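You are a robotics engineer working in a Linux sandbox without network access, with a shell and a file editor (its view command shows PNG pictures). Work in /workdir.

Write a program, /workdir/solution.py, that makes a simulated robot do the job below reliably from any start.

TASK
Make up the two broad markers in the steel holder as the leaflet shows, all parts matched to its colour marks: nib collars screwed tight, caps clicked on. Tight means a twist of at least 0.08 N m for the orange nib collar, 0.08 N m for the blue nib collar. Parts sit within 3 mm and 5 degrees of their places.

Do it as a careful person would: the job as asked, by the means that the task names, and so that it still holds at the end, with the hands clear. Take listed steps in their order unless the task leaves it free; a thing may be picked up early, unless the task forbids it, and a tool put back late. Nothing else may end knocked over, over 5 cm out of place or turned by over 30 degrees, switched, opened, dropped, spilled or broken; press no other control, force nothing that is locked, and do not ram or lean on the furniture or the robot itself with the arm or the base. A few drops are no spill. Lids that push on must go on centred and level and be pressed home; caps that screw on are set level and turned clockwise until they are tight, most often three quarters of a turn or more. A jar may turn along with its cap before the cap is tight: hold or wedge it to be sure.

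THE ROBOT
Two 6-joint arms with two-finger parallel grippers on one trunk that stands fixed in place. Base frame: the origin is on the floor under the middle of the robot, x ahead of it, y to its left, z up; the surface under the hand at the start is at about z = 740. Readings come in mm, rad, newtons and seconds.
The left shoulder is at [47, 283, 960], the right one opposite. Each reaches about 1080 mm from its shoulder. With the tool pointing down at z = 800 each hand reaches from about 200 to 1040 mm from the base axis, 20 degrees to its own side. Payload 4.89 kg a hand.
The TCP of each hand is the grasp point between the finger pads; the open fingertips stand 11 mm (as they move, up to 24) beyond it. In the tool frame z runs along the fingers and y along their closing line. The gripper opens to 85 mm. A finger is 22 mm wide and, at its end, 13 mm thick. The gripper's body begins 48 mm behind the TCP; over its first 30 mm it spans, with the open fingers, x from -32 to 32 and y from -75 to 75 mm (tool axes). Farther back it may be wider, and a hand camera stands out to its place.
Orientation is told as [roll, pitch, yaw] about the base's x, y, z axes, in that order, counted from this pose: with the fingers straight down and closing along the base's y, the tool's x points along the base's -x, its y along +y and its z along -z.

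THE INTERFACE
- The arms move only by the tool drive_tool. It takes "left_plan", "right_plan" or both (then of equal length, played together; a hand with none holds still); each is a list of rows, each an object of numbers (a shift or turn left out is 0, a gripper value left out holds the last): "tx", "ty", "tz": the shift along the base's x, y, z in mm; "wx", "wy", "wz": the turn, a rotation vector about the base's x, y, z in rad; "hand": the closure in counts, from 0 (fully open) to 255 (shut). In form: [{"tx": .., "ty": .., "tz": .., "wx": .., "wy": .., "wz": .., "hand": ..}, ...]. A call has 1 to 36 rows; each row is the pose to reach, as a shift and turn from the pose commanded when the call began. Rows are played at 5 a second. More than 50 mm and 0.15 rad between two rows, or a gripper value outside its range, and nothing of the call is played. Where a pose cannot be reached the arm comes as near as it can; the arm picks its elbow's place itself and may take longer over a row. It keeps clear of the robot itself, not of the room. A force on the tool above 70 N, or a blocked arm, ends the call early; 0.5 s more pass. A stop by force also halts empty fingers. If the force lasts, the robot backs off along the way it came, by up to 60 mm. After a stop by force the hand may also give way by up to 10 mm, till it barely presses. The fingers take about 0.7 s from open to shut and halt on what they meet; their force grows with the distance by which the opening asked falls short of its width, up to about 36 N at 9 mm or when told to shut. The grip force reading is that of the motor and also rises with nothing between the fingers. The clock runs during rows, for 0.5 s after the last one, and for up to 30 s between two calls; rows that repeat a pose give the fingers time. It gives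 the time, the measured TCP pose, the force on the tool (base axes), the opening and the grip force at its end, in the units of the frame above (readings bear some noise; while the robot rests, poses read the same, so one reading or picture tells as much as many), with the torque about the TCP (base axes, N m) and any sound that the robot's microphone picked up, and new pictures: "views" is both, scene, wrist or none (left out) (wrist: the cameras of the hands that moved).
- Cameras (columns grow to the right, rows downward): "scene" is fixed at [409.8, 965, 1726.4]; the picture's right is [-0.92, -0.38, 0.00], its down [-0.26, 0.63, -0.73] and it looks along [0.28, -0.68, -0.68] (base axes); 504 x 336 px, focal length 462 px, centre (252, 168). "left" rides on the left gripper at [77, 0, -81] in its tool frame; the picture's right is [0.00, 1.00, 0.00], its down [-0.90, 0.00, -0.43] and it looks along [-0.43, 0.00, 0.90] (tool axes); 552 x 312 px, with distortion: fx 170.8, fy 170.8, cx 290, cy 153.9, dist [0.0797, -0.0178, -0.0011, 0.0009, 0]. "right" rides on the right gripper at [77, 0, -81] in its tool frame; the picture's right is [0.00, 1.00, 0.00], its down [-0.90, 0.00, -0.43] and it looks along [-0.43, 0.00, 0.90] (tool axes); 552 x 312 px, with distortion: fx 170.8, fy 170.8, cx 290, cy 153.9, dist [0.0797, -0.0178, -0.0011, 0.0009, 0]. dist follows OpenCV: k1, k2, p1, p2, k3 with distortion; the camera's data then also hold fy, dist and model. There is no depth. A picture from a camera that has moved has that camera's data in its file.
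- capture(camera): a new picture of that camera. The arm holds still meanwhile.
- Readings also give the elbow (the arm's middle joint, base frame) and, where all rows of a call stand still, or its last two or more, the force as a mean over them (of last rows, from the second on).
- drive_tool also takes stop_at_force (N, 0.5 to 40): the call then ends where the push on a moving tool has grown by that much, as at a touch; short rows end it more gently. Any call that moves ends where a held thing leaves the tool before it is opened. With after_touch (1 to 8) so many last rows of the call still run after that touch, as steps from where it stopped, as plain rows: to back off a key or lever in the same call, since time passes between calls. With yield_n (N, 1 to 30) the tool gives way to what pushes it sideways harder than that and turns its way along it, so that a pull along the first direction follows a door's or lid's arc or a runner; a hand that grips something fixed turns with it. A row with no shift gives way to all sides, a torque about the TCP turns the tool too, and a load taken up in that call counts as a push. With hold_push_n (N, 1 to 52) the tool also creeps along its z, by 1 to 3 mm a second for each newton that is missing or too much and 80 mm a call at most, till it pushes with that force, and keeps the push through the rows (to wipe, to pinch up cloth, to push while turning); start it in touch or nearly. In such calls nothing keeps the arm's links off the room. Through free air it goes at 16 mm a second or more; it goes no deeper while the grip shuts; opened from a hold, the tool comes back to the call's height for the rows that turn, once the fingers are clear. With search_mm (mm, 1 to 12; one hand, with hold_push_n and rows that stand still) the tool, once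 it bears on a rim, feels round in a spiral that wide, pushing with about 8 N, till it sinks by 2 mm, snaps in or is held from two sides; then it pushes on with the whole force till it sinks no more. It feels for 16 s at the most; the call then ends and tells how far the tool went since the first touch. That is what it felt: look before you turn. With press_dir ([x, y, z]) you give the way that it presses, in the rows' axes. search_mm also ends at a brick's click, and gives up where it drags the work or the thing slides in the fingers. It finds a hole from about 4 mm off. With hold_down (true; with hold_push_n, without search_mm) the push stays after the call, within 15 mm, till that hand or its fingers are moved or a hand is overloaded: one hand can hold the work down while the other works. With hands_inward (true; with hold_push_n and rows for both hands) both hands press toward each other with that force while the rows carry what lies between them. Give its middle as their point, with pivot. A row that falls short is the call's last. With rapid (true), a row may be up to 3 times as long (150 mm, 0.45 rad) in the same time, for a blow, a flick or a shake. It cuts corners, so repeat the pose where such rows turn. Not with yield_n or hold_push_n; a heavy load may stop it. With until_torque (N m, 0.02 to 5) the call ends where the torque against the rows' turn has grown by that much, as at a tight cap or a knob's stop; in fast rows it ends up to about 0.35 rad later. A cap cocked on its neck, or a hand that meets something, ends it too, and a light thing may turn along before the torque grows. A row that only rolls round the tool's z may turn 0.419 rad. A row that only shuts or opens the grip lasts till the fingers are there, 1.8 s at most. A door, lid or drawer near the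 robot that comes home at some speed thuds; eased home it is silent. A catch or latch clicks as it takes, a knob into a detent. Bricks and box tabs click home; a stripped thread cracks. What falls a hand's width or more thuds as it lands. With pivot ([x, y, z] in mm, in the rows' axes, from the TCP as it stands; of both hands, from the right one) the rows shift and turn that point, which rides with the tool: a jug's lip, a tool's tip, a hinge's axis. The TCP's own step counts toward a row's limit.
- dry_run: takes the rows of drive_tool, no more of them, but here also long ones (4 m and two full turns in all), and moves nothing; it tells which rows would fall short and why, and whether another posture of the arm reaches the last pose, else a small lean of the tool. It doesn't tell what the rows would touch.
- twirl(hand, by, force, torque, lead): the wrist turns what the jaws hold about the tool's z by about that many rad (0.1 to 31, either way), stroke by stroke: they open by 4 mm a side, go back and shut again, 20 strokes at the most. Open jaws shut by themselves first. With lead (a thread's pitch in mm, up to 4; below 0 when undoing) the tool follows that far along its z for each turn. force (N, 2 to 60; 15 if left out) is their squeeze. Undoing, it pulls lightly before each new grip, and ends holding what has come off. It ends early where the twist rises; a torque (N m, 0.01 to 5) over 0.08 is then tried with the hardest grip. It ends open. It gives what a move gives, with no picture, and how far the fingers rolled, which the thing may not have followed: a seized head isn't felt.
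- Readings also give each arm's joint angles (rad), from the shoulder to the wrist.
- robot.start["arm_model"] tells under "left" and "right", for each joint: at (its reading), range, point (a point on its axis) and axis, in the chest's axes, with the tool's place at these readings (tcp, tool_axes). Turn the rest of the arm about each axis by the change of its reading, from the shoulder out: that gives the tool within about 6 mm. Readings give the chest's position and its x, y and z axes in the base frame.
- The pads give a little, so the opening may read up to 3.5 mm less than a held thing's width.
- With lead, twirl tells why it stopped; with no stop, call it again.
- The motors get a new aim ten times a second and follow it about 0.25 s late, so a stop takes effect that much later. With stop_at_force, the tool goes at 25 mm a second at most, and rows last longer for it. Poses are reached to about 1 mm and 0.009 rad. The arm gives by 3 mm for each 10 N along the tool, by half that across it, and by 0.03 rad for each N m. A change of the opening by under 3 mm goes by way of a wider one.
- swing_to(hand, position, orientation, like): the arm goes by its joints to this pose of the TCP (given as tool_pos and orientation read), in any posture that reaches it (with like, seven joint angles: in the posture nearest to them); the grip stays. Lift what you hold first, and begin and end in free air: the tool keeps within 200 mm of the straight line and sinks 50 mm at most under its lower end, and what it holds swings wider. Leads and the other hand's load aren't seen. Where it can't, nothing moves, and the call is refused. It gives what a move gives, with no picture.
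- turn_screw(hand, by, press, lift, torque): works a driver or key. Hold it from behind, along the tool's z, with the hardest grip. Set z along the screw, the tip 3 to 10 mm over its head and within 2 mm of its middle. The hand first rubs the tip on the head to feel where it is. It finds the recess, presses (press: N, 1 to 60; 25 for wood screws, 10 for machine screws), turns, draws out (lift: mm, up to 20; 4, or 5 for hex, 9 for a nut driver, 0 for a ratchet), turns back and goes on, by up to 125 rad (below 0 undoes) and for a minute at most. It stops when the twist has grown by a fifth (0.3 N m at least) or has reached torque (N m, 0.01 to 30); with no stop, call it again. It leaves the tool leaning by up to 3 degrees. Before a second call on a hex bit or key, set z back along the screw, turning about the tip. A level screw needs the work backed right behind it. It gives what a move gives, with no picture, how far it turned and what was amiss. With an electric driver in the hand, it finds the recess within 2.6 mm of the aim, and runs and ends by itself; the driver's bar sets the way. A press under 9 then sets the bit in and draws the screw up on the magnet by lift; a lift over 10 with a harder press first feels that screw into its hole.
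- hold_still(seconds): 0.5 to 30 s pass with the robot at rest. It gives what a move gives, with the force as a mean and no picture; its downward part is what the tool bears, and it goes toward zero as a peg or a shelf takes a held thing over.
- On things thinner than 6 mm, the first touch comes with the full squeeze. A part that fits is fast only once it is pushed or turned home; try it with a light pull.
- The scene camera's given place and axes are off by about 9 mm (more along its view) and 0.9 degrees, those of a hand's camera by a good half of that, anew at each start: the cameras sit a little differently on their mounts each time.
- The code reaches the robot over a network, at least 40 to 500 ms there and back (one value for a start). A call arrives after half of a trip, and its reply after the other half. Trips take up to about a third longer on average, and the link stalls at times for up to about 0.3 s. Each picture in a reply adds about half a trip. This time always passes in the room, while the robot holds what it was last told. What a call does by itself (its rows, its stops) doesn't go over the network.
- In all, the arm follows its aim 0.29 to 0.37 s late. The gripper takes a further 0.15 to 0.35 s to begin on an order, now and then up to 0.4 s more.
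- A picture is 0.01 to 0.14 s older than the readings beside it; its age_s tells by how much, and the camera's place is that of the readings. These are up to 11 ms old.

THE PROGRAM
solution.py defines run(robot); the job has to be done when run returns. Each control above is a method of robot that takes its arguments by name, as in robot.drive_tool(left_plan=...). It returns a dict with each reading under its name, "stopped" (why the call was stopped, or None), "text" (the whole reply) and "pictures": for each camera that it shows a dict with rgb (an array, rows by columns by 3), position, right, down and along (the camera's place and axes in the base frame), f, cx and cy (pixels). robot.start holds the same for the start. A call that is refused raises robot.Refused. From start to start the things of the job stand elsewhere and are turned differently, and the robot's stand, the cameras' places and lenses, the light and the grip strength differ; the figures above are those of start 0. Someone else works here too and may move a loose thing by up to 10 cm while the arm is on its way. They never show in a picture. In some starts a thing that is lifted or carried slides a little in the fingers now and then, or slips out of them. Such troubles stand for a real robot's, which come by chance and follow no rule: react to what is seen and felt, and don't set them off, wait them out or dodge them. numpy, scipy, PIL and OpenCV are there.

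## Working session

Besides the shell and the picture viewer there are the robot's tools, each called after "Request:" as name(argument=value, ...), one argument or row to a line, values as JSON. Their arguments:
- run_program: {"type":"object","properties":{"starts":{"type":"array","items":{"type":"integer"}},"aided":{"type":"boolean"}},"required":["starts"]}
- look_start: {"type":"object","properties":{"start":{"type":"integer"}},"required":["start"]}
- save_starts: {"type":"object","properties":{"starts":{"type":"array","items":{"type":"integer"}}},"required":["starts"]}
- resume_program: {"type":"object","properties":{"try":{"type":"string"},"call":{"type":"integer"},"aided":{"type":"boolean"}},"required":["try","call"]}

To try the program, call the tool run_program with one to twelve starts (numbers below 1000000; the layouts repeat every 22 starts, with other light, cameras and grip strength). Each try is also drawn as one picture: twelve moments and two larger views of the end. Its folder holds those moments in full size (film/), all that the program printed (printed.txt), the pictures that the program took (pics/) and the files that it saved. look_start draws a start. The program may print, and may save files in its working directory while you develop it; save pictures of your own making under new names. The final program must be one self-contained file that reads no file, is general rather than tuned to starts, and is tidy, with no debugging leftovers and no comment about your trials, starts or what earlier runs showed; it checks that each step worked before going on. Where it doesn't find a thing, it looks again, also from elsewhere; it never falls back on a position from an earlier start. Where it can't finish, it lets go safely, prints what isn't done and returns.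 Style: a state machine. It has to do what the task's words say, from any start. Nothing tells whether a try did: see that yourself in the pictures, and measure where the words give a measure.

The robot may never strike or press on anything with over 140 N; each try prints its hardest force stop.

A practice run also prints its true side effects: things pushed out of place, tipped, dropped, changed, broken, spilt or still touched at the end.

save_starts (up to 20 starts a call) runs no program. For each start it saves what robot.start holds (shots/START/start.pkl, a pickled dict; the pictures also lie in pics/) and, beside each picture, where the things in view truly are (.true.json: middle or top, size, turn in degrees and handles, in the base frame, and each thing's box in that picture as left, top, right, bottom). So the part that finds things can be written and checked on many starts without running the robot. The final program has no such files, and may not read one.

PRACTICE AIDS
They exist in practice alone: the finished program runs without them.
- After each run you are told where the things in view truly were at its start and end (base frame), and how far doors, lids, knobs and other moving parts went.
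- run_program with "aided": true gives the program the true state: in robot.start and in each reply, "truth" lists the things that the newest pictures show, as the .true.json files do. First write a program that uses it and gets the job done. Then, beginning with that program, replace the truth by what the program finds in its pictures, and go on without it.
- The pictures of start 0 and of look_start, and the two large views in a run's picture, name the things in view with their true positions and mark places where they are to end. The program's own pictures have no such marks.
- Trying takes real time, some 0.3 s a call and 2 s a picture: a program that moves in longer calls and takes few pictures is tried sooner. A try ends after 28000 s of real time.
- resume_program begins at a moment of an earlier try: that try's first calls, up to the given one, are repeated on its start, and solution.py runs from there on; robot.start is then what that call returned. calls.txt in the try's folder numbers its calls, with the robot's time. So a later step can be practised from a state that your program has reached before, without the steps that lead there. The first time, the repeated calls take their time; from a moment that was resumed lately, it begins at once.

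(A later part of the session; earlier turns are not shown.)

```bash
cd /workdir; cat > sheet.py <<'E'
import cv2,numpy as np,sys
def sheet(files,out,cols,scale=1,crop=None):
    ims=[cv2.imread(f) for f in files]
    if crop: ims=[i[crop[1]:crop[3],crop[0]:crop[2]] for i in ims]
    ims=[cv2.resize(i,None,fx=scale,fy=scale,interpolation=cv2.INTER_CUBIC) for i in ims]
    h=max(i.shape[0] for i in ims);w=max(i.shape[1] for i in ims)
    rows=(len(ims)+cols-1)//cols
    S=np.zeros((rows*h,cols*w,3),np.uint8)
    for k,i in enumerate(ims):
        S[k//cols*h:k//cols*h+i.shape[0],k%cols*w:k%cols*w+i.shape[1]]=i
    cv2.imwrite(out,S)
if __name__=='__main__':
    out=sys.argv[1];cols=int(sys.argv[2]);scale=float(sys.argv[3]);sheet(sys.argv[4:],out,cols,scale)
E
python3 sheet.py tmp/a.png 4 1 shots/{0,1,2,3,4,5,6,7,8,9,10,11}/pics/000_scene.png;python3 sheet.py tmp/b.png 1 3 shots/8/pics/000_scene.png
```

```text
(no output)
```

View /workdir/tmp/a.png

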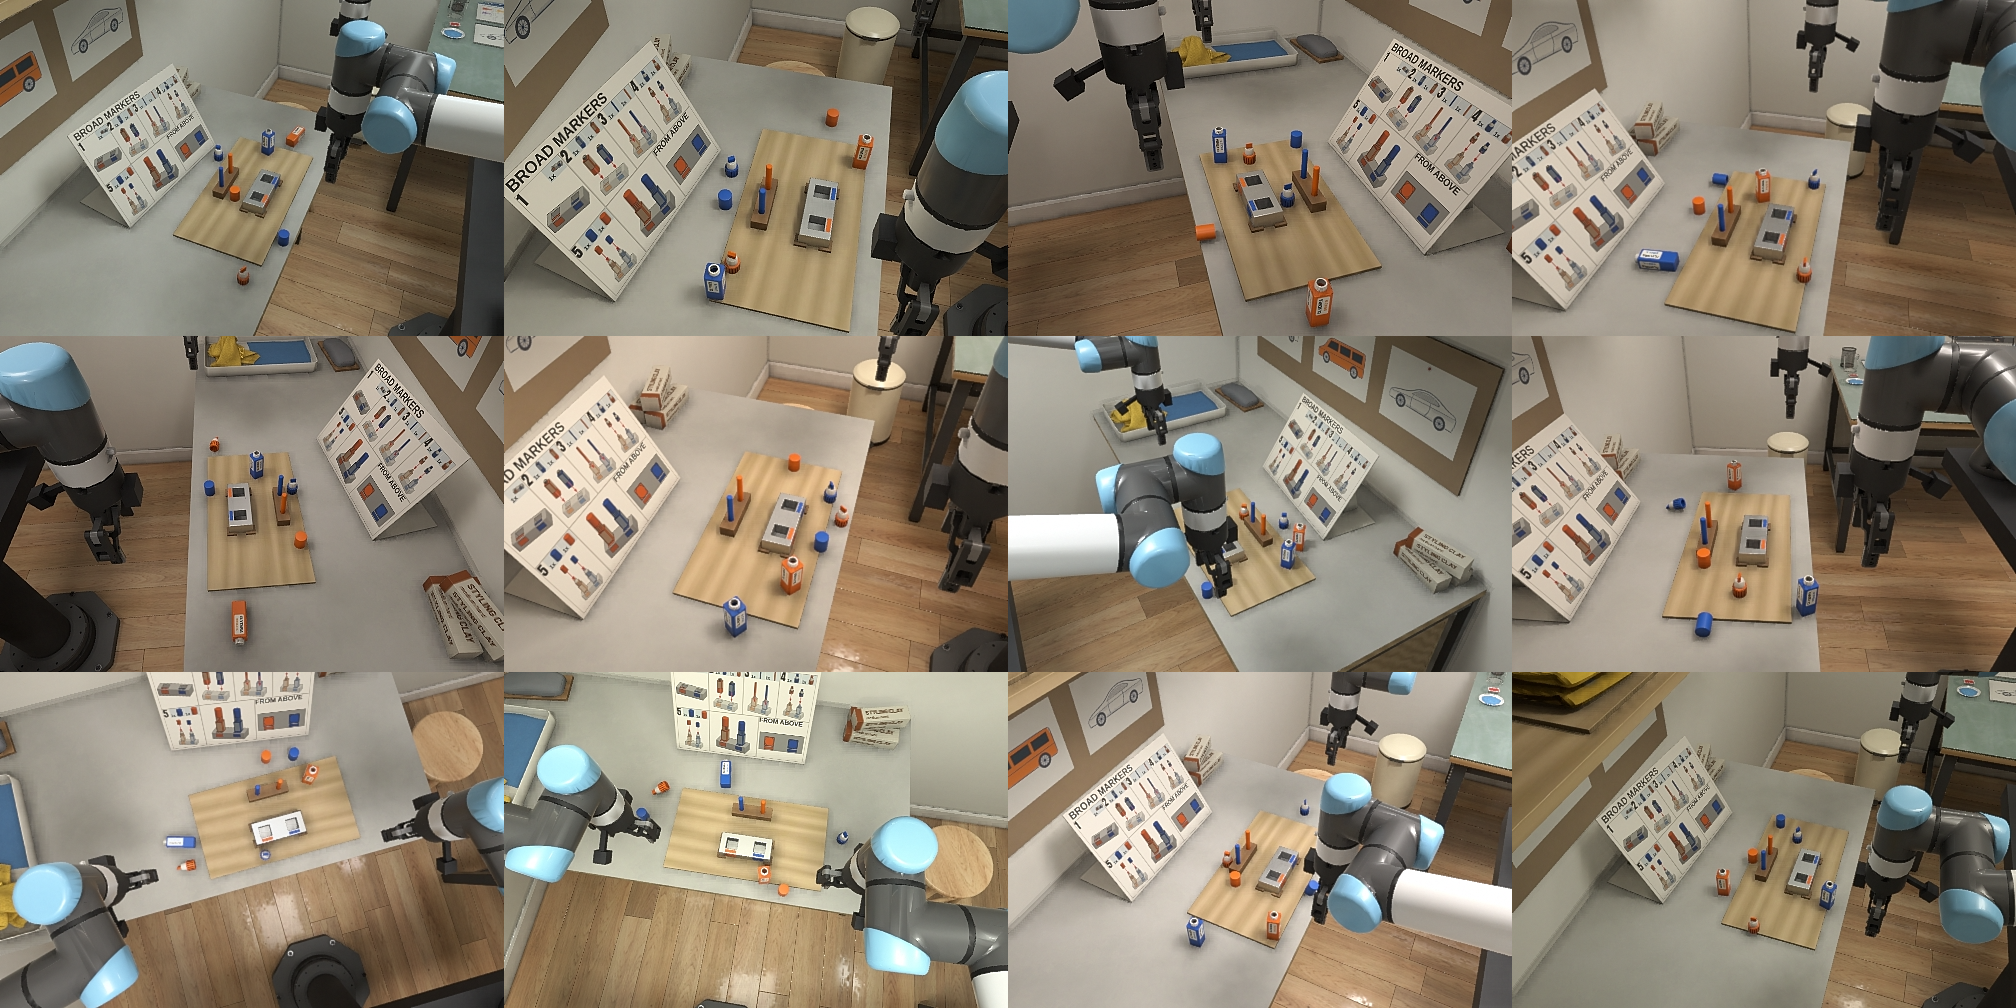

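```bash
cd /workdir; cat > base.py <<'E'
import numpy as np, cv2, pickle, time
from scipy.spatial.transform import Rotation as Rot
R0=np.diag([-1.,1.,-1.])
def rpy2R(o): return Rot.from_euler('xyz',o).as_matrix()@R0
def R2rpy(R): return Rot.from_matrix(R@R0).as_euler('xyz')
class Arm:
    def __init__(s,robot,side):
        s.robot=robot;s.side=side;s.take(robot.start)
    def take(s,r):
        s.r=r
        if s.side+'_tool_pos' in r:
            s.p=np.array(r[s.side+'_tool_pos'],float);s.R=rpy2R(r[s.side+'_orientation'])
            s.f=np.array(r[s.side+'_force']);s.m=np.array(r[s.side+'_moment']);s.gap=r[s.side+'_finger_gap'];s.q=r[s.side+'_joint angles']
        return r
    def rows(s,p,R,step=45,astep=0.14,hand=None):
        d=np.array(p,float)-s.p; w=Rot.from_matrix(R@s.R.T).as_rotvec()
        n=int(max(1,np.ceil(np.linalg.norm(d)/step),np.ceil(np.linalg.norm(w)/astep)))
        out=[]
        for i in range(1,n+1):
            k=i/n
            row=dict(zip(('tx','ty','tz','wx','wy','wz'),map(float,np.r_[d*k,w*k])))
            if hand is not None: row['hand']=hand
            out.append(row)
        return out
    def go(s,p,R=None,step=45,astep=0.14,hand=None,hold=1,**kw):
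        R=s.R if R is None else R
        while True:
            rows=s.rows(p,R,step,astep,hand)
            if len(rows)+hold<=36: break
            r=s.drive(rows[:30])
            if r['stopped']: return r
        return s.drive(rows+[rows[-1]]*hold,**kw)
    def drive(s,rows,**kw):
        r=s.take(s.robot.drive_tool(**{s.side+'_plan':rows},**kw))
        if r['stopped']: print('STOP',r['stopped'])
        return r
    def grip(s,hand,n=1): return s.drive([{'hand':hand}]*n)
    def snap(s):
        return s.robot.capture(camera=s.side)
E
cat > e1.py <<'E'
def run(robot):
    L=Arm(robot,'left');R=Arm(robot,'right')
    R.go([550,-450,1067])
    k=0
    for p,o in [([850,75,1100],[0,-0.6,0]),([900,170,1050],[0,-0.6,0]),([900,0,1050],[0,-0.6,0]),([940,170,960],[0,-0.3,0]),([940,0,960],[0,-0.3,0]),([780,75,900],[0,0,0]),([800,75,880],[0,0.3,0]),([780,75,1000],[0,0.43,0])]:
        r=L.go(p,rpy2R(o),views='wrist')
        print(r['text'])
        print(L.p-p,R2rpy(L.R)-o)
    print(r.keys())
    print(robot.capture(camera='left'))
E
cat base.py e1.py > solution.py
```

```text
(no output)
```

Request:
run_program(
  starts=[0],
  aided=true,
)

```text
start 0: the program ran to its end; ended at 17 s after 10 calls; force stops 0; side effects: none; picture: runs/004_start0/film.png
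truly, at the start (base frame, mm): orange marker barrel middle [719.0, -227.0, 756.0], turned 170.0 degrees; orange ink cartridge middle [841.0, 43.0, 798.0], turned -90.0 degrees; blue marker barrel middle [781.0, -117.0, 793.0], turned -15.0 degrees; blue ink cartridge middle [841.0, 107.0, 798.0], turned -90.0 degrees; orange nib collar middle [664.0, 360.0, 767.0], turned 64.0 degrees; orange broad marker cap middle [795.0, 115.0, 766.0], turned 117.0 degrees; blue nib collar middle [918.0, -33.0, 767.0], turned -174.0 degrees; blue broad marker cap middle [612.0, 207.0, 758.0], turned 75.0 degrees; steel marker holder middle [726.0, 75.0, 766.0], turned -90.0 degrees
truly, at the end (base frame, mm): orange marker barrel middle [719.0, -227.0, 756.0], turned 170.0 degrees; orange ink cartridge middle [841.0, 43.0, 798.0], turned -90.0 degrees; blue marker barrel middle [781.0, -117.0, 793.0], turned -15.0 degrees; blue ink cartridge middle [841.0, 107.0, 798.0], turned -90.0 degrees; orange nib collar middle [664.0, 360.0, 767.0], turned 64.0 degrees; orange broad marker cap middle [795.0, 115.0, 766.0], turned 117.0 degrees; blue nib collar middle [918.0, -33.0, 767.0], turned -174.0 degrees; blue broad marker cap middle [612.0, 207.0, 758.0], turned 75.0 degrees; steel marker holder middle [726.0, 75.0, 766.0], turned -90.0 degrees; marker project board middle [766.0, 75.0, 757.0], turned -90.0 degrees; broad marker leaflet middle [1078.0, 108.0, 873.0], turned -99.0 degrees
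w': -90.0, 'tilt': 0, 'foot_top_z': [750.0, 846.0]}, {'name': 'orange nib collar', 'centre': [664.0, 360.0, 767.0], 'size': [30.0, 30.0, 54.0], 'yaw': 64.0, 'tilt': 0, 'foot_top_z': [740.0, 794.0]}, {'name': 'orange broad marker cap', 'centre': [795.0, 115.0, 766.0], 'size': [30.0, 30.0, 37.0], 'yaw': 117.0, 'tilt': 0, 'foot_top_z': [748.0, 785.0]}, {'name': 'blue nib collar', 'centre': [918.0, -33.0, 767.0], 'size': [30.0, 30.0, 54.0], 'yaw': -174.0, 'tilt': 0, 'foot_top_z': [740.0, 794.0]}, {'name': 'blue broad marker cap', 'centre': [612.0, 207.0, 758.0], 'size': [30.0, 30.0, 37.0], 'yaw': 75.0, 'tilt': 0, 'foot_top_z': [740.0, 777.0]}, {'name': 'steel marker holder', 'centre': [726.0, 75.0, 766.0], 'size': [148.0, 62.0, 36.0], 'yaw': -90.0, 'tilt': 0, 'foot_top_z': [748.0, 784.0]}, {'name': 'marker project board', 'centre': [766.0, 75.0, 757.0], 'size': [460.0, 260.0, 34.0], 'yaw': -90.0, 'tilt': 0, 'foot_top_z': [740.0, 774.0]}, {'name': 'broad marker leaflet', 'centre': [1078.0, 108.0, 873.0], 'size': [420.0, 193.0, 265.0], 'yaw': -99.0, 'tilt': 0, 'foot_top_z': [740.0, 1005.0]}], 'pictures': {'left': {'position': array([ 744.8,   74.8, 1045.9]), 'right': array([-6.4e-03,  1.0e+00,  9.0e-04]), 'down': array([0.9966, 0.0062, 0.0821]), 'along': array([ 0.082 ,  0.0015, -0.9967]), 'f': 170.8, 'cx': 290.0, 'cy': 153.9, 'fy': 170.8, 'dist': array([ 0.0797, -0.0178, -0.0011,  0.0009,  0.    ]), 'model': 'radial', 'age_s': 0.023, 'rgb': array([[[ 32,  28,  25],
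        [ 35,  32,  28],
        [ 33,  31,  27],
        ...,
        [128, 122, 109],
        [129, 122, 110],
        [130, 122, 110]],

       [[ 31,  27,  23],
        [ 29,  27,  22],
        [ 34,  32,  27],
        ...,
        [130, 123, 109],
        [130, 124, 111],
        [130, 122, 110]],

       [[ 39,  35,  30],
        [ 32,  30,  24],
        [ 29,  28,  22],
        ...,
        [131, 124, 110],
        [131, 124, 110],
        [131, 123, 110]],

       ...,

       [[143, 139, 125],
        [143, 139, 126],
        [142, 138, 125],
        ...,
        [143, 141, 129],
        [142, 140, 127],
        [142, 140, 127]],

       [[142, 138, 125],
        [143, 139, 126],
        [143, 139, 127],
        ...,
        [141, 141, 127],
        [141, 140, 127],
        [143, 141, 127]],

       [[142, 139, 125],
        [143, 139, 127],
        [143, 139, 127],
        ...,
        [140, 140, 126],
        [141, 140, 126],
        [141, 139, 125]]], shape=(312, 552, 3), dtype=uint8)}}}
```

```bash
cd /workdir; ls runs/004_start0 runs/004_start0/*/; cat runs/004_start0/calls.txt; head -c 3500 runs/004_start0/printed.txt; grep -A1 '^\[' runs/004_start0/printed.txt | cut -c1-200 | head -30
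```

```text
runs/004_start0:
calls.txt
film
film.png
pics
printed.txt
solution.py

runs/004_start0/film/:
00_0s.png
01_0s.png
02_7s.png
03_7s.png
04_7s.png
05_7s.png
06_12s.png
07_12s.png
08_12s.png
09_12s.png
10_17s.png
11_17s.png

runs/004_start0/pics/:
000_left.json
000_left.png
000_right.json
000_right.png
000_scene.json
000_scene.png
002_left.json
002_left.png
003_left.json
003_left.png
005_left.json
005_left.png
006_left.json
006_left.png
007_left.json
007_left.png
009_left.json
009_left.png
010_left.json
010_left.png
011_left.json
011_left.png
012_left.json
012_left.png
1 2.1 s drive_tool
2 4.9 s drive_tool
3 6.5 s drive_tool
4 8.3 s drive_tool
5 10.5 s drive_tool
6 12.2 s drive_tool
7 14.2 s drive_tool
8 15.8 s drive_tool
9 17.0 s drive_tool
10 17.1 s capture
clock: 4.9
left_tool_pos: [850.2, 74.8, 1099.6]
left_orientation: [-0.004, -0.597, 0.002]
left_force: [-0.3, 0.7, 0.2]
left_moment: [0.02, 0.0, 0.0]
left_finger_gap: 84.6
left_gripper_force: 0.0
left_joint angles: [0.302, 0.644, 0.0, 1.068, 2.288, 1.737, 0.255]
left_elbow: [301.7, 336.8, 1297.4]
right_tool_pos: [549.2, -450.5, 1067.5]
right_orientation: [0.0, 0.0, -0.002]
right_force: [0.3, 0.4, -0.3]
right_moment: [0.02, -0.01, 0.02]
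right_finger_gap: 85.1
right_gripper_force: 0.0
right_joint angles: [-0.339, -0.031, 0.0, 1.796, 1.765, 1.571, -0.339]
right_elbow: [47.0, -408.7, 1386.3]
left joints allow a turn about the tool's z of: [3.316, -2.793]
chest position: [0.0, 0.1, 959.9]
chest axes: [[1.0, -0.0001, 0.0], [0.0001, 1.0, 0.0], [0.0, 0.0, 1.0]]
[ 0.2 -0.2 -0.4] [-0.004  0.003  0.002]
clock: 6.5
left_tool_pos: [898.6, 172.2, 1050.5]
left_orientation: [0.002, -0.604, 0.0]
left_force: [-0.6, -0.2, 0.1]
left_moment: [-0.01, -0.01, -0.03]
left_finger_gap: 84.6
left_gripper_force: 0.1
left_joint angles: [0.159, 0.684, 0.0, 1.133, 2.416, 1.662, 0.131]
left_elbow: [324.7, 372.2, 1289.9]
right_tool_pos: [549.3, -450.1, 1067.5]
right_orientation: [0.0, 0.0, 0.0]
right_force: [0.5, 0.0, -0.5]
right_moment: [-0.01, 0.03, 0.01]
right_finger_gap: 85.1
right_gripper_force: 0.1
right_joint angles: [-0.339, -0.031, 0.0, 1.796, 1.765, 1.571, -0.339]
right_elbow: [47.0, -408.7, 1386.3]
left joints allow a turn about the tool's z of: [3.142, -2.793]
chest position: [0.0, 0.1, 959.9]
chest axes: [[1.0, 0.0001, 0.0001], [-0.0001, 1.0, 0.0001], [-0.0001, -0.0001, 1.0]]
[-1.4  2.2  0.5] [ 2.00000000e-03 -4.00000000e-03  2.16840434e-19]
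clock: 8.3
left_tool_pos: [899.8, -2.3, 1049.6]
left_orientation: [0.003, -0.601, 0.0]
left_force: [-0.1, 0.3, 1.2]
left_moment: [-0.05, 0.03, 0.01]
left_finger_gap: 84.6
left_gripper_force: 0.0
left_joint angles: [0.377, 0.904, 0.0, 0.737, 2.206, 1.784, 0.316]
left_elbow: [369.7, 290.7, 1224.5]
right_tool_pos: [549.0, -450.2, 1067.6]
right_orientation: [0.0, 0.0, -0.002]
right_force: [-0.7, 0.5, 0.3]
right_moment: [-0.01, 0.0, -0.01]
right_finger_gap: 85.1
right_gripper_force: 0.1
right_joint angles: [-0.339, -0.031, 0.0, 1.796, 1.765, 1.571, -0.339]
right_elbow: [47.0, -408.7, 1386.3]
left joints allow a turn about the tool's z of: [3.316, -2.618]
chest position: [0.0, 0.1, 959.9]
chest axes: [[1.0, -0.0001, 0.0], [0.0001, 1.0, -0.0001], [0.0, 0.0001, 1.0]]
[-0.2 -2.3 -0.4] [ 3.00000000e-03 -1.00000000e-03 -2.16840434e-19]
clock: 10.5
left_tool_pos: [941.7, 169.5, 959.4]
left_orientation: [0.0, -0.295, -0.002]
left_force: [-0.8, -0.9, 0.1]
left_moment: [0.01, -0.01, 0.0]
left_finger_gap: 84.6
left_gripper_force: 0.0
left_joint angles: [0.141, 0.977, 0.0, 0.684, 1.955, 1.611, 0.133]
left_elbow: [407.8, 365.9, 1198.8]
right_tool_pos: [549.1, -450.0, 1067.4]
right_orientation: [0.0, 0.0, 0.0]
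right_force: [-0.2, 0.2, -0.7]
right_moment: [-0.01, 0.01, 0.02]
right_finger_gap: 85.1
right_gripper_force: 0.1
right_joint angles: [-0.339, -0.031, 0.0, 1.796, 1.765, 1.571, -0.337]
right_elbow: [47.0, -408.7, 1386.3]
left joints allow a turn about the tool's z of: [3.142, -2.793]
chest position: [0.0, 0.1, 959.9]
chest axes: [[1.0, 0.0001, 0.0], [-0.0001, 1.0, 0.0], [0.0, 0.0, 1.0]]
[ 1.7 -0.5 -0.6] [-2.16840434e-19  5.00000000e-03 -2.00000000e-03]
clock: 12.2
left_tool_pos: [938.8, 23.5, 959.7]
left_orientation: [-0.003, -0.307, 0.0]
left_force: [0.2, -0.8, 0.1]
left_moment: [-0.01, 0.0, -0.01]
left_finger_gap: 84.6
left_gripper_[ 0.2 -0.2 -0.4] [-0.004  0.003  0.002]
clock: 6.5
--
[-1.4  2.2  0.5] [ 2.00000000e-03 -4.00000000e-03  2.16840434e-19]
clock: 8.3
--
[-0.2 -2.3 -0.4] [ 3.00000000e-03 -1.00000000e-03 -2.16840434e-19]
clock: 10.5
--
[ 1.7 -0.5 -0.6] [-2.16840434e-19  5.00000000e-03 -2.00000000e-03]
clock: 12.2
--
[-1.2 23.5 -0.3] [-0.003 -0.007  0.   ]
clock: 14.2
--
[-1.8 -1.6  0.2] [-0.001  0.    -0.002]
clock: 15.8
--
[ 0.7 -0.1  1.6] [ 2.00000000e-03  5.55111512e-17 -2.00000000e-03]
clock: 17.0
--
[  8.8  -0.6 -57.8] [-0.001 -0.069  0.005]
dict_keys(['stopped', 'text', 'clock', 'left_tool_pos', 'left_orientation', 'left_force', 'left_moment', 'left_finger_gap', 'left_gripper_force', 'left_joint angles', 'left_elbow', 'left hand out of r
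```

```bash
cd /workdir; grep -v "joint angles\|elbow\|chest\|^right\|moment\|_force\|finger" runs/004_start0/printed.txt | cut -c1-400 | sed -n 20,60p; python3 sheet.py tmp/a.png 2 1.8 runs/004_start0/pics/00{2,3,5,6}_left.png; python3 sheet.py tmp/b.png 2 1.8 runs/004_start0/pics/{007,009,010,011}_left.png
```

```text
[ 1.7 -0.5 -0.6] [-2.16840434e-19  5.00000000e-03 -2.00000000e-03]
clock: 12.2
left_tool_pos: [938.8, 23.5, 959.7]
left_orientation: [-0.003, -0.307, 0.0]
left hand out of reach, approached as far as the arm can: row 4 (row 4: joint 3 at its end (1 is at the shoulder); short by 21.0 mm and 0.0 rad)
left joints allow a turn about the tool's z of: [3.316, -2.618]
[-1.2 23.5 -0.3] [-0.003 -0.007  0.   ]
clock: 14.2
left_tool_pos: [778.2, 73.4, 900.2]
left_orientation: [-0.001, 0.0, -0.002]
left joints allow a turn about the tool's z of: [3.316, -2.793]
[-1.8 -1.6  0.2] [-0.001  0.    -0.002]
clock: 15.8
left_tool_pos: [800.7, 74.9, 881.6]
left_orientation: [0.002, 0.3, -0.002]
left joints allow a turn about the tool's z of: [3.142, -2.793]
[ 0.7 -0.1  1.6] [ 2.00000000e-03  5.55111512e-17 -2.00000000e-03]
clock: 17.0
left_tool_pos: [788.8, 74.4, 942.2]
left_orientation: [-0.001, 0.361, 0.005]
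left hand out of reach, approached as far as the arm can: row 2 (row 2: joint 3 at its end (1 is at the shoulder); short by 19.0 mm and 0.017 rad)
left joints allow a turn about the tool's z of: [3.142, -2.793]
[  8.8  -0.6 -57.8] [-0.001 -0.069  0.005]
{'stopped': None, 'text': 'taken', 'taken': '', 'truth': [{'name': 'orange marker barrel', 'centre': [719.0, -227.0, 756.0], 'size': [32.0, 32.0, 90.0], 'yaw': 170.0, 'tilt': 90, 'foot_top_z': [740.0, 772.0]}, {'name': 'orange ink cartridge', 'centre': [841.0, 43.0, 798.0], 'size': [13.0, 13.0, 96.0], 'yaw': -90.0, 'tilt': 0, 'foot_top_z': [750.0, 846.0]}, {'name': 'blue marker barrel', 'centre': 
        [ 35,  32,  28],
        [ 33,  31,  27],
        ...,
        [128, 122, 109],
        [129, 122, 110],
        [130, 122, 110]],

       [[ 31,  27,  23],
        [ 29,  27,  22],
        [ 34,  32,  27],
        ...,
        [130, 123, 109],
        [130, 124, 111],
        [130, 122, 110]],

       [[ 39,  35,  30],
        [ 32,  30,  24],
```

View /workdir/tmp/a.png

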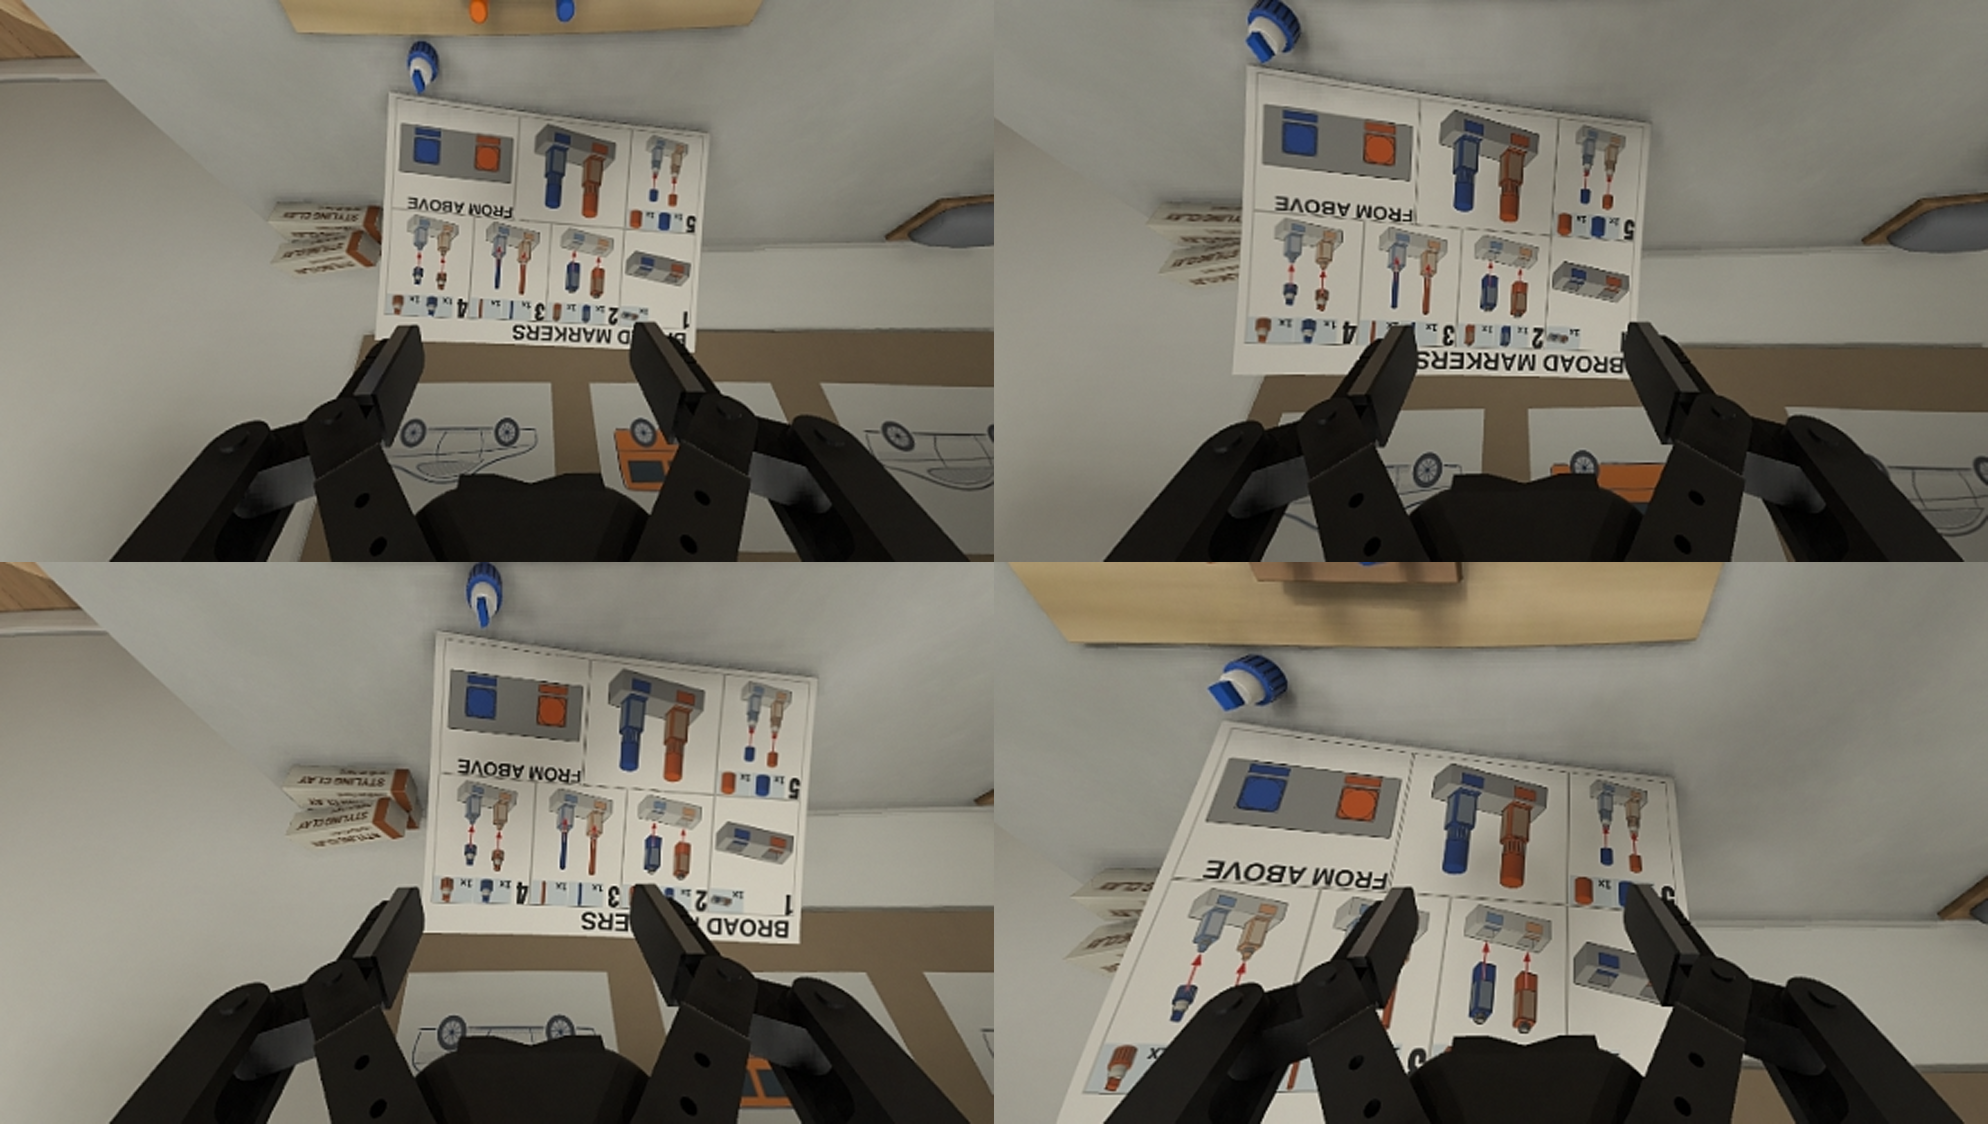

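View /workdir/tmp/b.png

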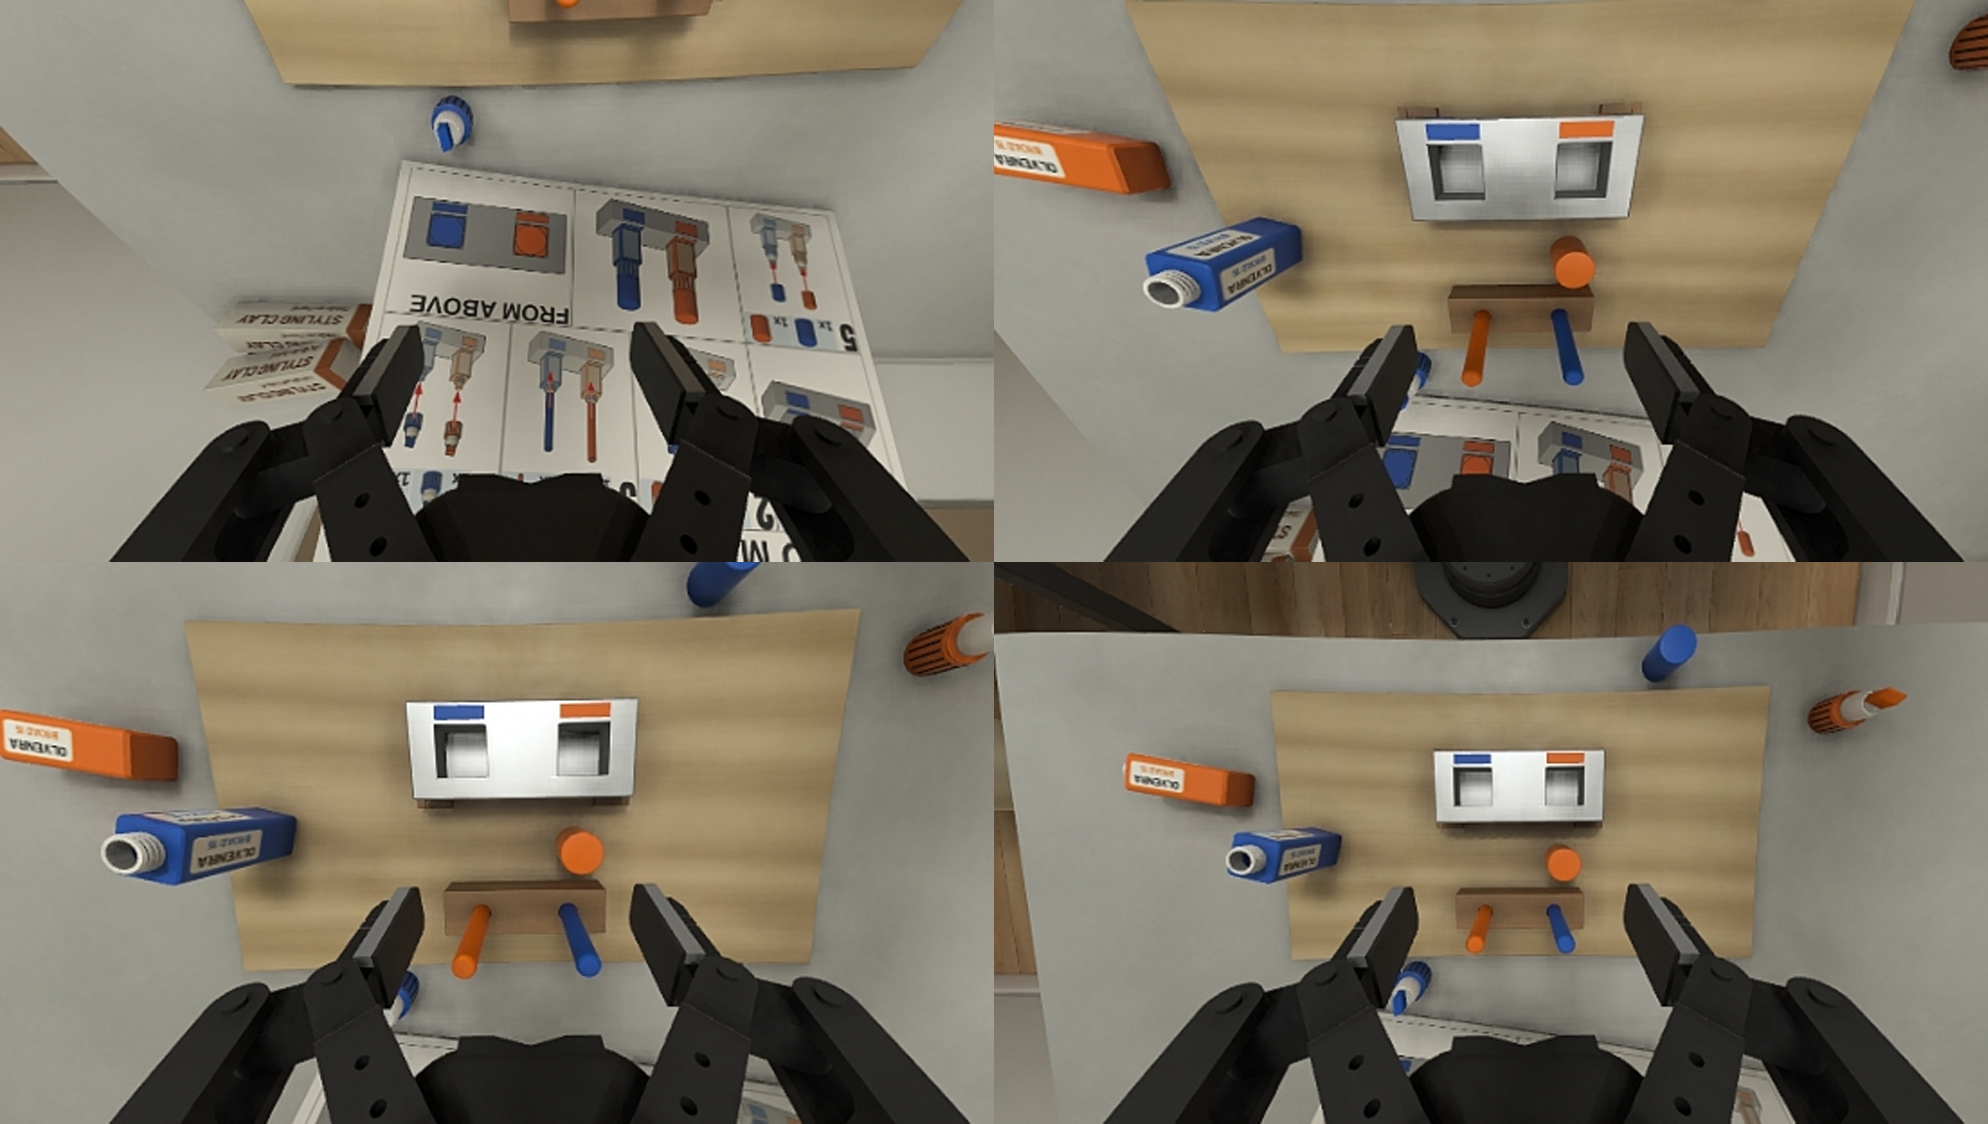

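```bash
cd /workdir; python3 - <<'E'
import pickle
for s in range(22):
    st=pickle.load(open(f'shots/{s}/start.pkl','rb'))
    p=st['pictures']
    print(s,[(p[c]['f'],p[c]['cx'],p[c]['cy'],list(map(float,p[c]['dist'][:2]))) for c in('left','right')],p['scene']['f'],p['scene']['rgb'].shape,'dist' in p['scene'],(p['left']['position']-st['left_tool_pos']).round(1),p['left']['along'],(p['right']['position']-st['right_tool_pos']).round(1))
E
cat >> base.py <<'E'
CAMP=np.array([77.,0,-81.]); a_=np.arcsin(0.4294)
CAMR=np.array([[0,1,0],[-np.cos(a_),0,-np.sin(a_)],[-np.sin(a_),0,np.cos(a_)]]).T
def unit(v): v=np.array(v,float); return v/np.linalg.norm(v)
def lookat(c,t,down):
    z=unit(np.array(t,float)-c);x=unit(np.cross(down,z));y=np.cross(z,x)
    R=np.c_[x,y,z]@CAMR.T
    return np.array(c,float)-R@CAMP,R
def Rz(a): return Rot.from_rotvec([0,0,a]).as_matrix()
def Ry(a): return Rot.from_rotvec([0,a,0]).as_matrix()
def Rx(a): return Rot.from_rotvec([a,0,0]).as_matrix()
def truth(r,name):
    for t in r['truth']:
        if t['name']==name: return t
E
cat > e2.py <<'E'
def run(robot):
    L=Arm(robot,'left');R=Arm(robot,'right')
    T={t['name']:t for t in robot.start['truth']}
    P=np.array([620,60,1000.])
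    for name,dz,yaw in [('orange nib collar',-12,0),('blue broad marker cap',8,0),('blue ink cartridge',35,0)]:
        c=np.array(T[name]['centre'])+[0,0,dz]
        L.go(c+[0,0,150],R0,hand=0 if 'cart' not in name else 150)
        L.go(c,R0,step=30,views='wrist')
        r=L.grip(255);r=L.drive([{}],views='wrist');print(name,L.gap,r['left_gripper_force'],L.p,L.f)
        L.go(c+[0,0,130],step=30)
        L.go(P,Rz(np.pi/2)@R0,views='wrist')
        o=P+[0,0,-dz]
        for cam,dn in [(o+[0,-130,0],[1,0,0]),(o+[0,-110,-75],[1,0,0])]:
            p,Rr=lookat(cam,o+[25,0,0],dn)
            if R.p[1]<-170 and abs(R.R[2,2])>0.9: R.go(p+[0,-150,0],Rr)
            r=R.go(p,Rr,views='both');print(R.p-p,R.q)
        L.go(P,Rx(-0.9)@Rz(np.pi/2)@R0)
        R.snap()
        L.go(P,Rz(np.pi/2)@R0)
        R.go(R.p+[0,-100,50])
        L.go(c+[0,0,130],R0)
        L.go(c+[0,0,10],R0);L.go(c+[0,0,-1],R0,stop_at_force=4)
        L.grip(0 if 'cart' not in name else 150);L.go(c+[0,0,150])
E
cat base.py e2.py > solution.py
```

```text
0 [(170.8, 290.0, 153.9, [0.0797, -0.0178]), (170.8, 290.0, 153.9, [0.0797, -0.0178])] 461.6 (336, 504, 3) False [-77.4   0.2  81.6] [ 0.4294  0.0022 -0.9031] [-77.2   0.5  81.3]
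1 [(170.8, 290.0, 153.9, [0.0797, -0.0178]), (170.8, 290.0, 153.9, [0.0797, -0.0178])] 461.6 (336, 504, 3) False [-77.1  -0.4  82.1] [ 4.305e-01 -9.000e-04 -9.026e-01] [-77.3  -0.3  81.4]
2 [(170.8, 290.0, 153.9, [0.0797, -0.0178]), (170.8, 290.0, 153.9, [0.0797, -0.0178])] 427.2 (336, 504, 3) False [-76.8   0.3  82. ] [ 0.4312 -0.0017 -0.9022] [-75.3   0.3  78.8]
3 [(170.8, 290.0, 153.9, [0.0797, -0.0178]), (170.8, 290.0, 153.9, [0.0797, -0.0178])] 419.7 (336, 504, 3) False [-77.2   0.5  81.8] [ 4.306e-01 -2.000e-04 -9.025e-01] [-77.2   0.8  81.4]
4 [(170.8, 290.0, 153.9, [0.0797, -0.0178]), (170.8, 290.0, 153.9, [0.0797, -0.0178])] 347.4 (336, 504, 3) False [-76.3  -0.4  81.8] [ 4.287e-01  6.000e-04 -9.035e-01] [-76.8  -0.5  81.5]
5 [(170.8, 290.0, 153.9, [0.0797, -0.0178]), (170.8, 290.0, 153.9, [0.0797, -0.0178])] 461.6 (336, 504, 3) False [-77.    0.4  81.8] [ 0.4296 -0.0018 -0.903 ] [-76.7   0.3  81.2]
6 [(170.8, 290.0, 153.9, [0.0797, -0.0178]), (170.8, 290.0, 153.9, [0.0797, -0.0178])] 461.6 (336, 504, 3) False [-78.9   0.1  81.7] [ 4.310e-01 -7.000e-04 -9.024e-01] [-77.5   0.7  81.2]
7 [(170.8, 290.0, 153.9, [0.0797, -0.0178]), (170.8, 290.0, 153.9, [0.0797, -0.0178])] 388.9 (336, 504, 3) False [-77.2   0.1  81.8] [ 4.301e-01 -7.000e-04 -9.028e-01] [-77.4   0.4  81.4]
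8 [(170.8, 290.0, 153.9, [0.0797, -0.0178]), (170.8, 290.0, 153.9, [0.0797, -0.0178])] 332.2 (336, 504, 3) False [-77.2   0.5  82. ] [ 4.293e-01 -7.000e-04 -9.032e-01] [-77.    0.5  81.6]
9 [(170.8, 290.0, 153.9, [0.0797, -0.0178]), (170.8, 290.0, 153.9, [0.0797, -0.0178])] 346.2 (336, 504, 3) False [-77.2  -0.5  82.1] [ 4.307e-01 -2.000e-04 -9.025e-01] [-77.5  -0.1  81.8]
10 [(170.8, 290.0, 153.9, [0.0797, -0.0178]), (170.8, 290.0, 153.9, [0.0797, -0.0178])] 461.6 (336, 504, 3) False [-77.    0.9  82. ] [ 0.4304 -0.003  -0.9027] [-77.2   0.3  81.6]
11 [(170.8, 290.0, 153.9, [0.0797, -0.0178]), (170.8, 290.0, 153.9, [0.0797, -0.0178])] 461.6 (336, 504, 3) False [-77.3   0.7  82.4] [ 0.4299  0.0012 -0.9029] [-77.    0.2  81.4]
12 [(170.8, 290.0, 153.9, [0.0797, -0.0178]), (170.8, 290.0, 153.9, [0.0797, -0.0178])] 461.6 (336, 504, 3) False [-77.    0.4  81.9] [ 4.304e-01  1.000e-04 -9.026e-01] [-76.6   0.3  81.3]
13 [(170.8, 290.0, 153.9, [0.0797, -0.0178]), (170.8, 290.0, 153.9, [0.0797, -0.0178])] 392.0 (336, 504, 3) False [-77.1  -0.2  81.6] [ 0.4311 -0.0033 -0.9023] [-77.2  -0.1  81.4]
14 [(170.8, 290.0, 153.9, [0.0797, -0.0178]), (170.8, 290.0, 153.9, [0.0797, -0.0178])] 461.6 (336, 504, 3) False [-77.   -0.4  82.1] [ 0.4322 -0.001  -0.9018] [-77.2  -0.6  81.3]
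15 [(170.8, 290.0, 153.9, [0.0797, -0.0178]), (170.8, 290.0, 153.9, [0.0797, -0.0178])] 445.6 (336, 504, 3) False [-77.3  -0.2  82.2] [ 0.4292 -0.     -0.9032] [-77.6   0.3  81.6]
16 [(170.8, 290.0, 153.9, [0.0797, -0.0178]), (170.8, 290.0, 153.9, [0.0797, -0.0178])] 461.6 (336, 504, 3) False [-76.7   0.   82.1] [ 0.4309  0.     -0.9024] [-76.4  -0.1  81.3]
17 [(170.8, 290.0, 153.9, [0.0797, -0.0178]), (170.8, 290.0, 153.9, [0.0797, -0.0178])] 461.6 (336, 504, 3) False [-76.4   0.1  82.1] [ 4.301e-01 -9.000e-04 -9.028e-01] [-76.4   0.   81.7]
18 [(170.8, 290.0, 153.9, [0.0797, -0.0178]), (170.8, 290.0, 153.9, [0.0797, -0.0178])] 461.6 (336, 504, 3) False [-77.4   0.6  82.1] [ 4.303e-01  1.000e-04 -9.027e-01] [-77.4   0.3  81.6]
19 [(170.8, 290.0, 153.9, [0.0797, -0.0178]), (170.8, 290.0, 153.9, [0.0797, -0.0178])] 461.6 (336, 504, 3) False [-76.9   0.6  81.9] [ 4.321e-01 -4.000e-04 -9.019e-01] [-76.6   0.7  81.3]
20 [(170.8, 290.0, 153.9, [0.0797, -0.0178]), (170.8, 290.0, 153.9, [0.0797, -0.0178])] 461.6 (336, 504, 3) False [-76.8   0.6  82. ] [ 4.299e-01  4.000e-04 -9.028e-01] [-77.    0.5  81.6]
21 [(170.8, 290.0, 153.9, [0.0797, -0.0178]), (170.8, 290.0, 153.9, [0.0797, -0.0178])] 461.6 (336, 504, 3) False [-76.9  -0.5  82.2] [ 4.306e-01 -9.000e-04 -9.026e-01] [-77.1  -0.6  81.8]
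```

```bash
cd /workdir; cat > kin.py <<'E'
class Chain:
    def __init__(s,start,side):
        m=start['arm_model'][side]
        A=np.array(start['chest axes'],float).T;o=np.array(start['chest position'],float)
        idx=[i for i,a in enumerate(m['axis']) if np.linalg.norm(a)>0.5]
        s.idx=idx
        s.q0=np.array(m['at'])[idx];s.lim=np.array(m['range'])[idx]
        s.pt=np.array(m['point'])[idx]@A.T+o
        ax=np.array(m['axis'])[idx]@A.T;s.ax=ax/np.linalg.norm(ax,axis=1)[:,None]
        s.p0=A@np.array(m['tcp'])+o;s.R0=A@np.array(m['tool_axes']).T
    def fk(s,q):
        R=np.eye(3);t=np.zeros(3);pts=[];axs=[]
        for i in range(6):
            pts.append(R@s.pt[i]+t);axs.append(R@s.ax[i])
            Ri=cv2.Rodrigues(s.ax[i]*(q[i]-s.q0[i]))[0]
            t=t+R@(s.pt[i]-Ri@s.pt[i]);R=R@Ri
        return R@s.p0+t,R@s.R0,np.array(pts),np.array(axs)
    def ik(s,p,R,q,it=40):
        q=np.array(q,float)
        for _ in range(it):
            pp,RR,pts,axs=s.fk(q)
            e=np.r_[p-pp,200*cv2.Rodrigues(R@RR.T)[0].ravel()]
            if np.linalg.norm(e)<0.1: break
            J=np.r_[np.cross(axs,pp-pts).T,200*axs.T]
            dq=J.T@np.linalg.solve(J@J.T+25*np.eye(6),e)
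            dq*=min(1,0.4/np.abs(dq).max())
            q=np.clip(q+dq,s.lim[:,0],s.lim[:,1])
        return q,np.linalg.norm(e)
E
cat base.py kin.py > lib0.py; python3 - <<'E'
from lib0 import *
np.set_printoptions(precision=2,suppress=True)
st=pickle.load(open('shots/0/start.pkl','rb'))
C=Chain(st,'right');CL=Chain(st,'left')
def path(C,q,p,R):
    p0,R0_,_,_=C.fk(q);w=Rot.from_matrix(R@R0_.T).as_rotvec();m=0
    for k in np.linspace(0,1,20):
        q,e=C.ik(p0+k*(p-p0),Rot.from_rotvec(k*w).as_matrix()@R0_,q);m=max(m,e)
    return q,m
o=np.array([620,60,1000.])
for dn in ([1,0,0],[-1,0,0],[0,0,1],[0,0,-1]):
  for cam in (o+[0,-130,0],o+[0,-110,-75]):
    p,R=lookat(cam,o+[25,0,0],dn)
    print(dn,p,R[:,2],path(C,C.q0,p,R))
print(C.fk([0,0,0,0,0,0]));print(CL.fk([0,0,0,0,0,0]))
for z in (760,800,850,900,950,1000):
  for y in (-300,-150,0,150,300,450):
    q=CL.q0
    for x in range(600,1200,5):
        q,e=CL.ik(np.array([x,y,z]),R0,q)
        if e>1: break
    print(x,end=' ')
  print(z)
E
```

```text
[1, 0, 0] [ 674.19   27.74 1000.  ] [-0.25  0.97  0.  ] (array([ 0.12,  0.88,  1.04,  0.34,  0.14, -1.57]), np.float64(0.050387804417515114))
[1, 0, 0] [673.76  30.95 980.19] [-0.26  0.8   0.54] (array([ 0.18,  1.6 ,  0.18, -1.15,  0.59, -3.05]), np.float64(3.3774986756907954))
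[-1, 0, 0] [ 605.93   40.87 1000.  ] [0.59 0.81 0.  ] (array([ 0.3 ,  0.79,  1.93,  4.29,  0.94, -1.57]), np.float64(0.009934601425000593))
[-1, 0, 0] [605.44  41.55 987.42] [0.59 0.67 0.46] (array([ 0.37,  1.11,  1.63,  4.76,  1.15, -0.96]), np.float64(21.02039551187753))
[0, 0, 1] [ 640.06   34.3  1034.76] [ 0.17  0.89 -0.43] (array([ 0.19,  0.49,  1.8 ,  2.95,  0.58, -0.82]), np.float64(0.0014605082216358847))
[0, 0, 1] [ 635.34   17.49 1012.75] [0.22 0.97 0.14] (array([0.13, 0.97, 1.54, 4.47, 0.38, 0.37]), np.float64(0.04879181033334788))
[0, 0, -1] [640.06  34.3  965.24] [0.17 0.89 0.43] (array([ 0.19,  1.24,  1.2 , -1.15,  0.58, -2.32]), np.float64(53.364514826755425))
[0, 0, -1] [643.87  55.02 954.86] [0.11 0.5  0.86] (array([ 0.36,  1.6 ,  0.6 , -1.15,  1.13, -2.23]), np.float64(32.70916249056123))
(array([ 159.86,  -43.86, 1776.97]), array([[-1., -0.,  0.],
       [ 0.,  0.,  1.],
       [-0.,  1., -0.]]), array([[  59.83, -419.92,  959.9 ],
       [  59.86, -281.94,  959.9 ],
       [  59.77, -412.92, 1384.92],
       [  59.74, -412.92, 1776.97],
       [  59.77, -285.94, 1776.97],
       [ 159.82, -185.96, 1776.97]]), array([[ 0.,  0.,  1.],
       [ 0.,  1.,  0.],
       [ 0.,  1., -0.],
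       [-0., -1., -0.],
       [-1.,  0., -0.],
       [ 0.,  1., -0.]]))
(array([ 160.06,   44.07, 1776.95]), array([[-1., -0., -0.],
       [ 0., -0., -1.],
       [ 0., -1.,  0.]]), array([[  60.17,  420.08,  959.9 ],
       [  60.15,  282.07,  959.9 ],
       [  60.24,  413.07, 1384.93],
       [  60.27,  413.07, 1776.93],
       [  60.23,  286.11, 1776.93],
       [ 160.12,  186.07, 1776.95]]), array([[ 0.,  0., -1.],
       [ 0.,  1.,  0.],
       [ 0.,  1.,  0.],
       [-0., -1.,  0.],
       [ 1., -0.,  0.],
       [ 0.,  1., -0.]]))
645 790 890 950 980 990 760
640 790 885 945 975 985 800
630 780 875 940 970 980 850
615 765 865 930 960 970 900
600 750 850 915 950 955 950
600 730 835 895 930 940 1000
```

```bash
cd /workdir; cat > e2.py <<'E'
def run(robot):
    L=Arm(robot,'left');R=Arm(robot,'right')
    T={t['name']:t for t in robot.start['truth']}
    for name,t in T.items():
        c=np.array(t['centre'])
        if c[0]>700 or 'holder' in name: continue
        A=L if c[1]>0 else R
        home=A.p.copy()
        back=0 if 'barrel' in name else 20
        Rr=Ry(-0.9)@R0
        z=800 if 'barrel' in name else 785
        A.go([c[0]+back,c[1],930],Rr)
        A.go([c[0]+back,c[1],z+30],Rr,stop_at_force=5,views='wrist')
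        A.go([c[0]+back,c[1],z],Rr,stop_at_force=5,views='both')
        print(name,t,A.p)
        A.go([c[0]+back,c[1],930],Rr)
        A.go([c[0]+75,c[1],950],R0)
        A.go([c[0]+75,c[1],t['foot_top_z'][1]+15],R0,stop_at_force=5,views='wrist')
        A.go([c[0]+75,c[1],950],R0)
        A.go(home,R0)
E
cat base.py e2.py > solution.py
```

```text
(no output)
```

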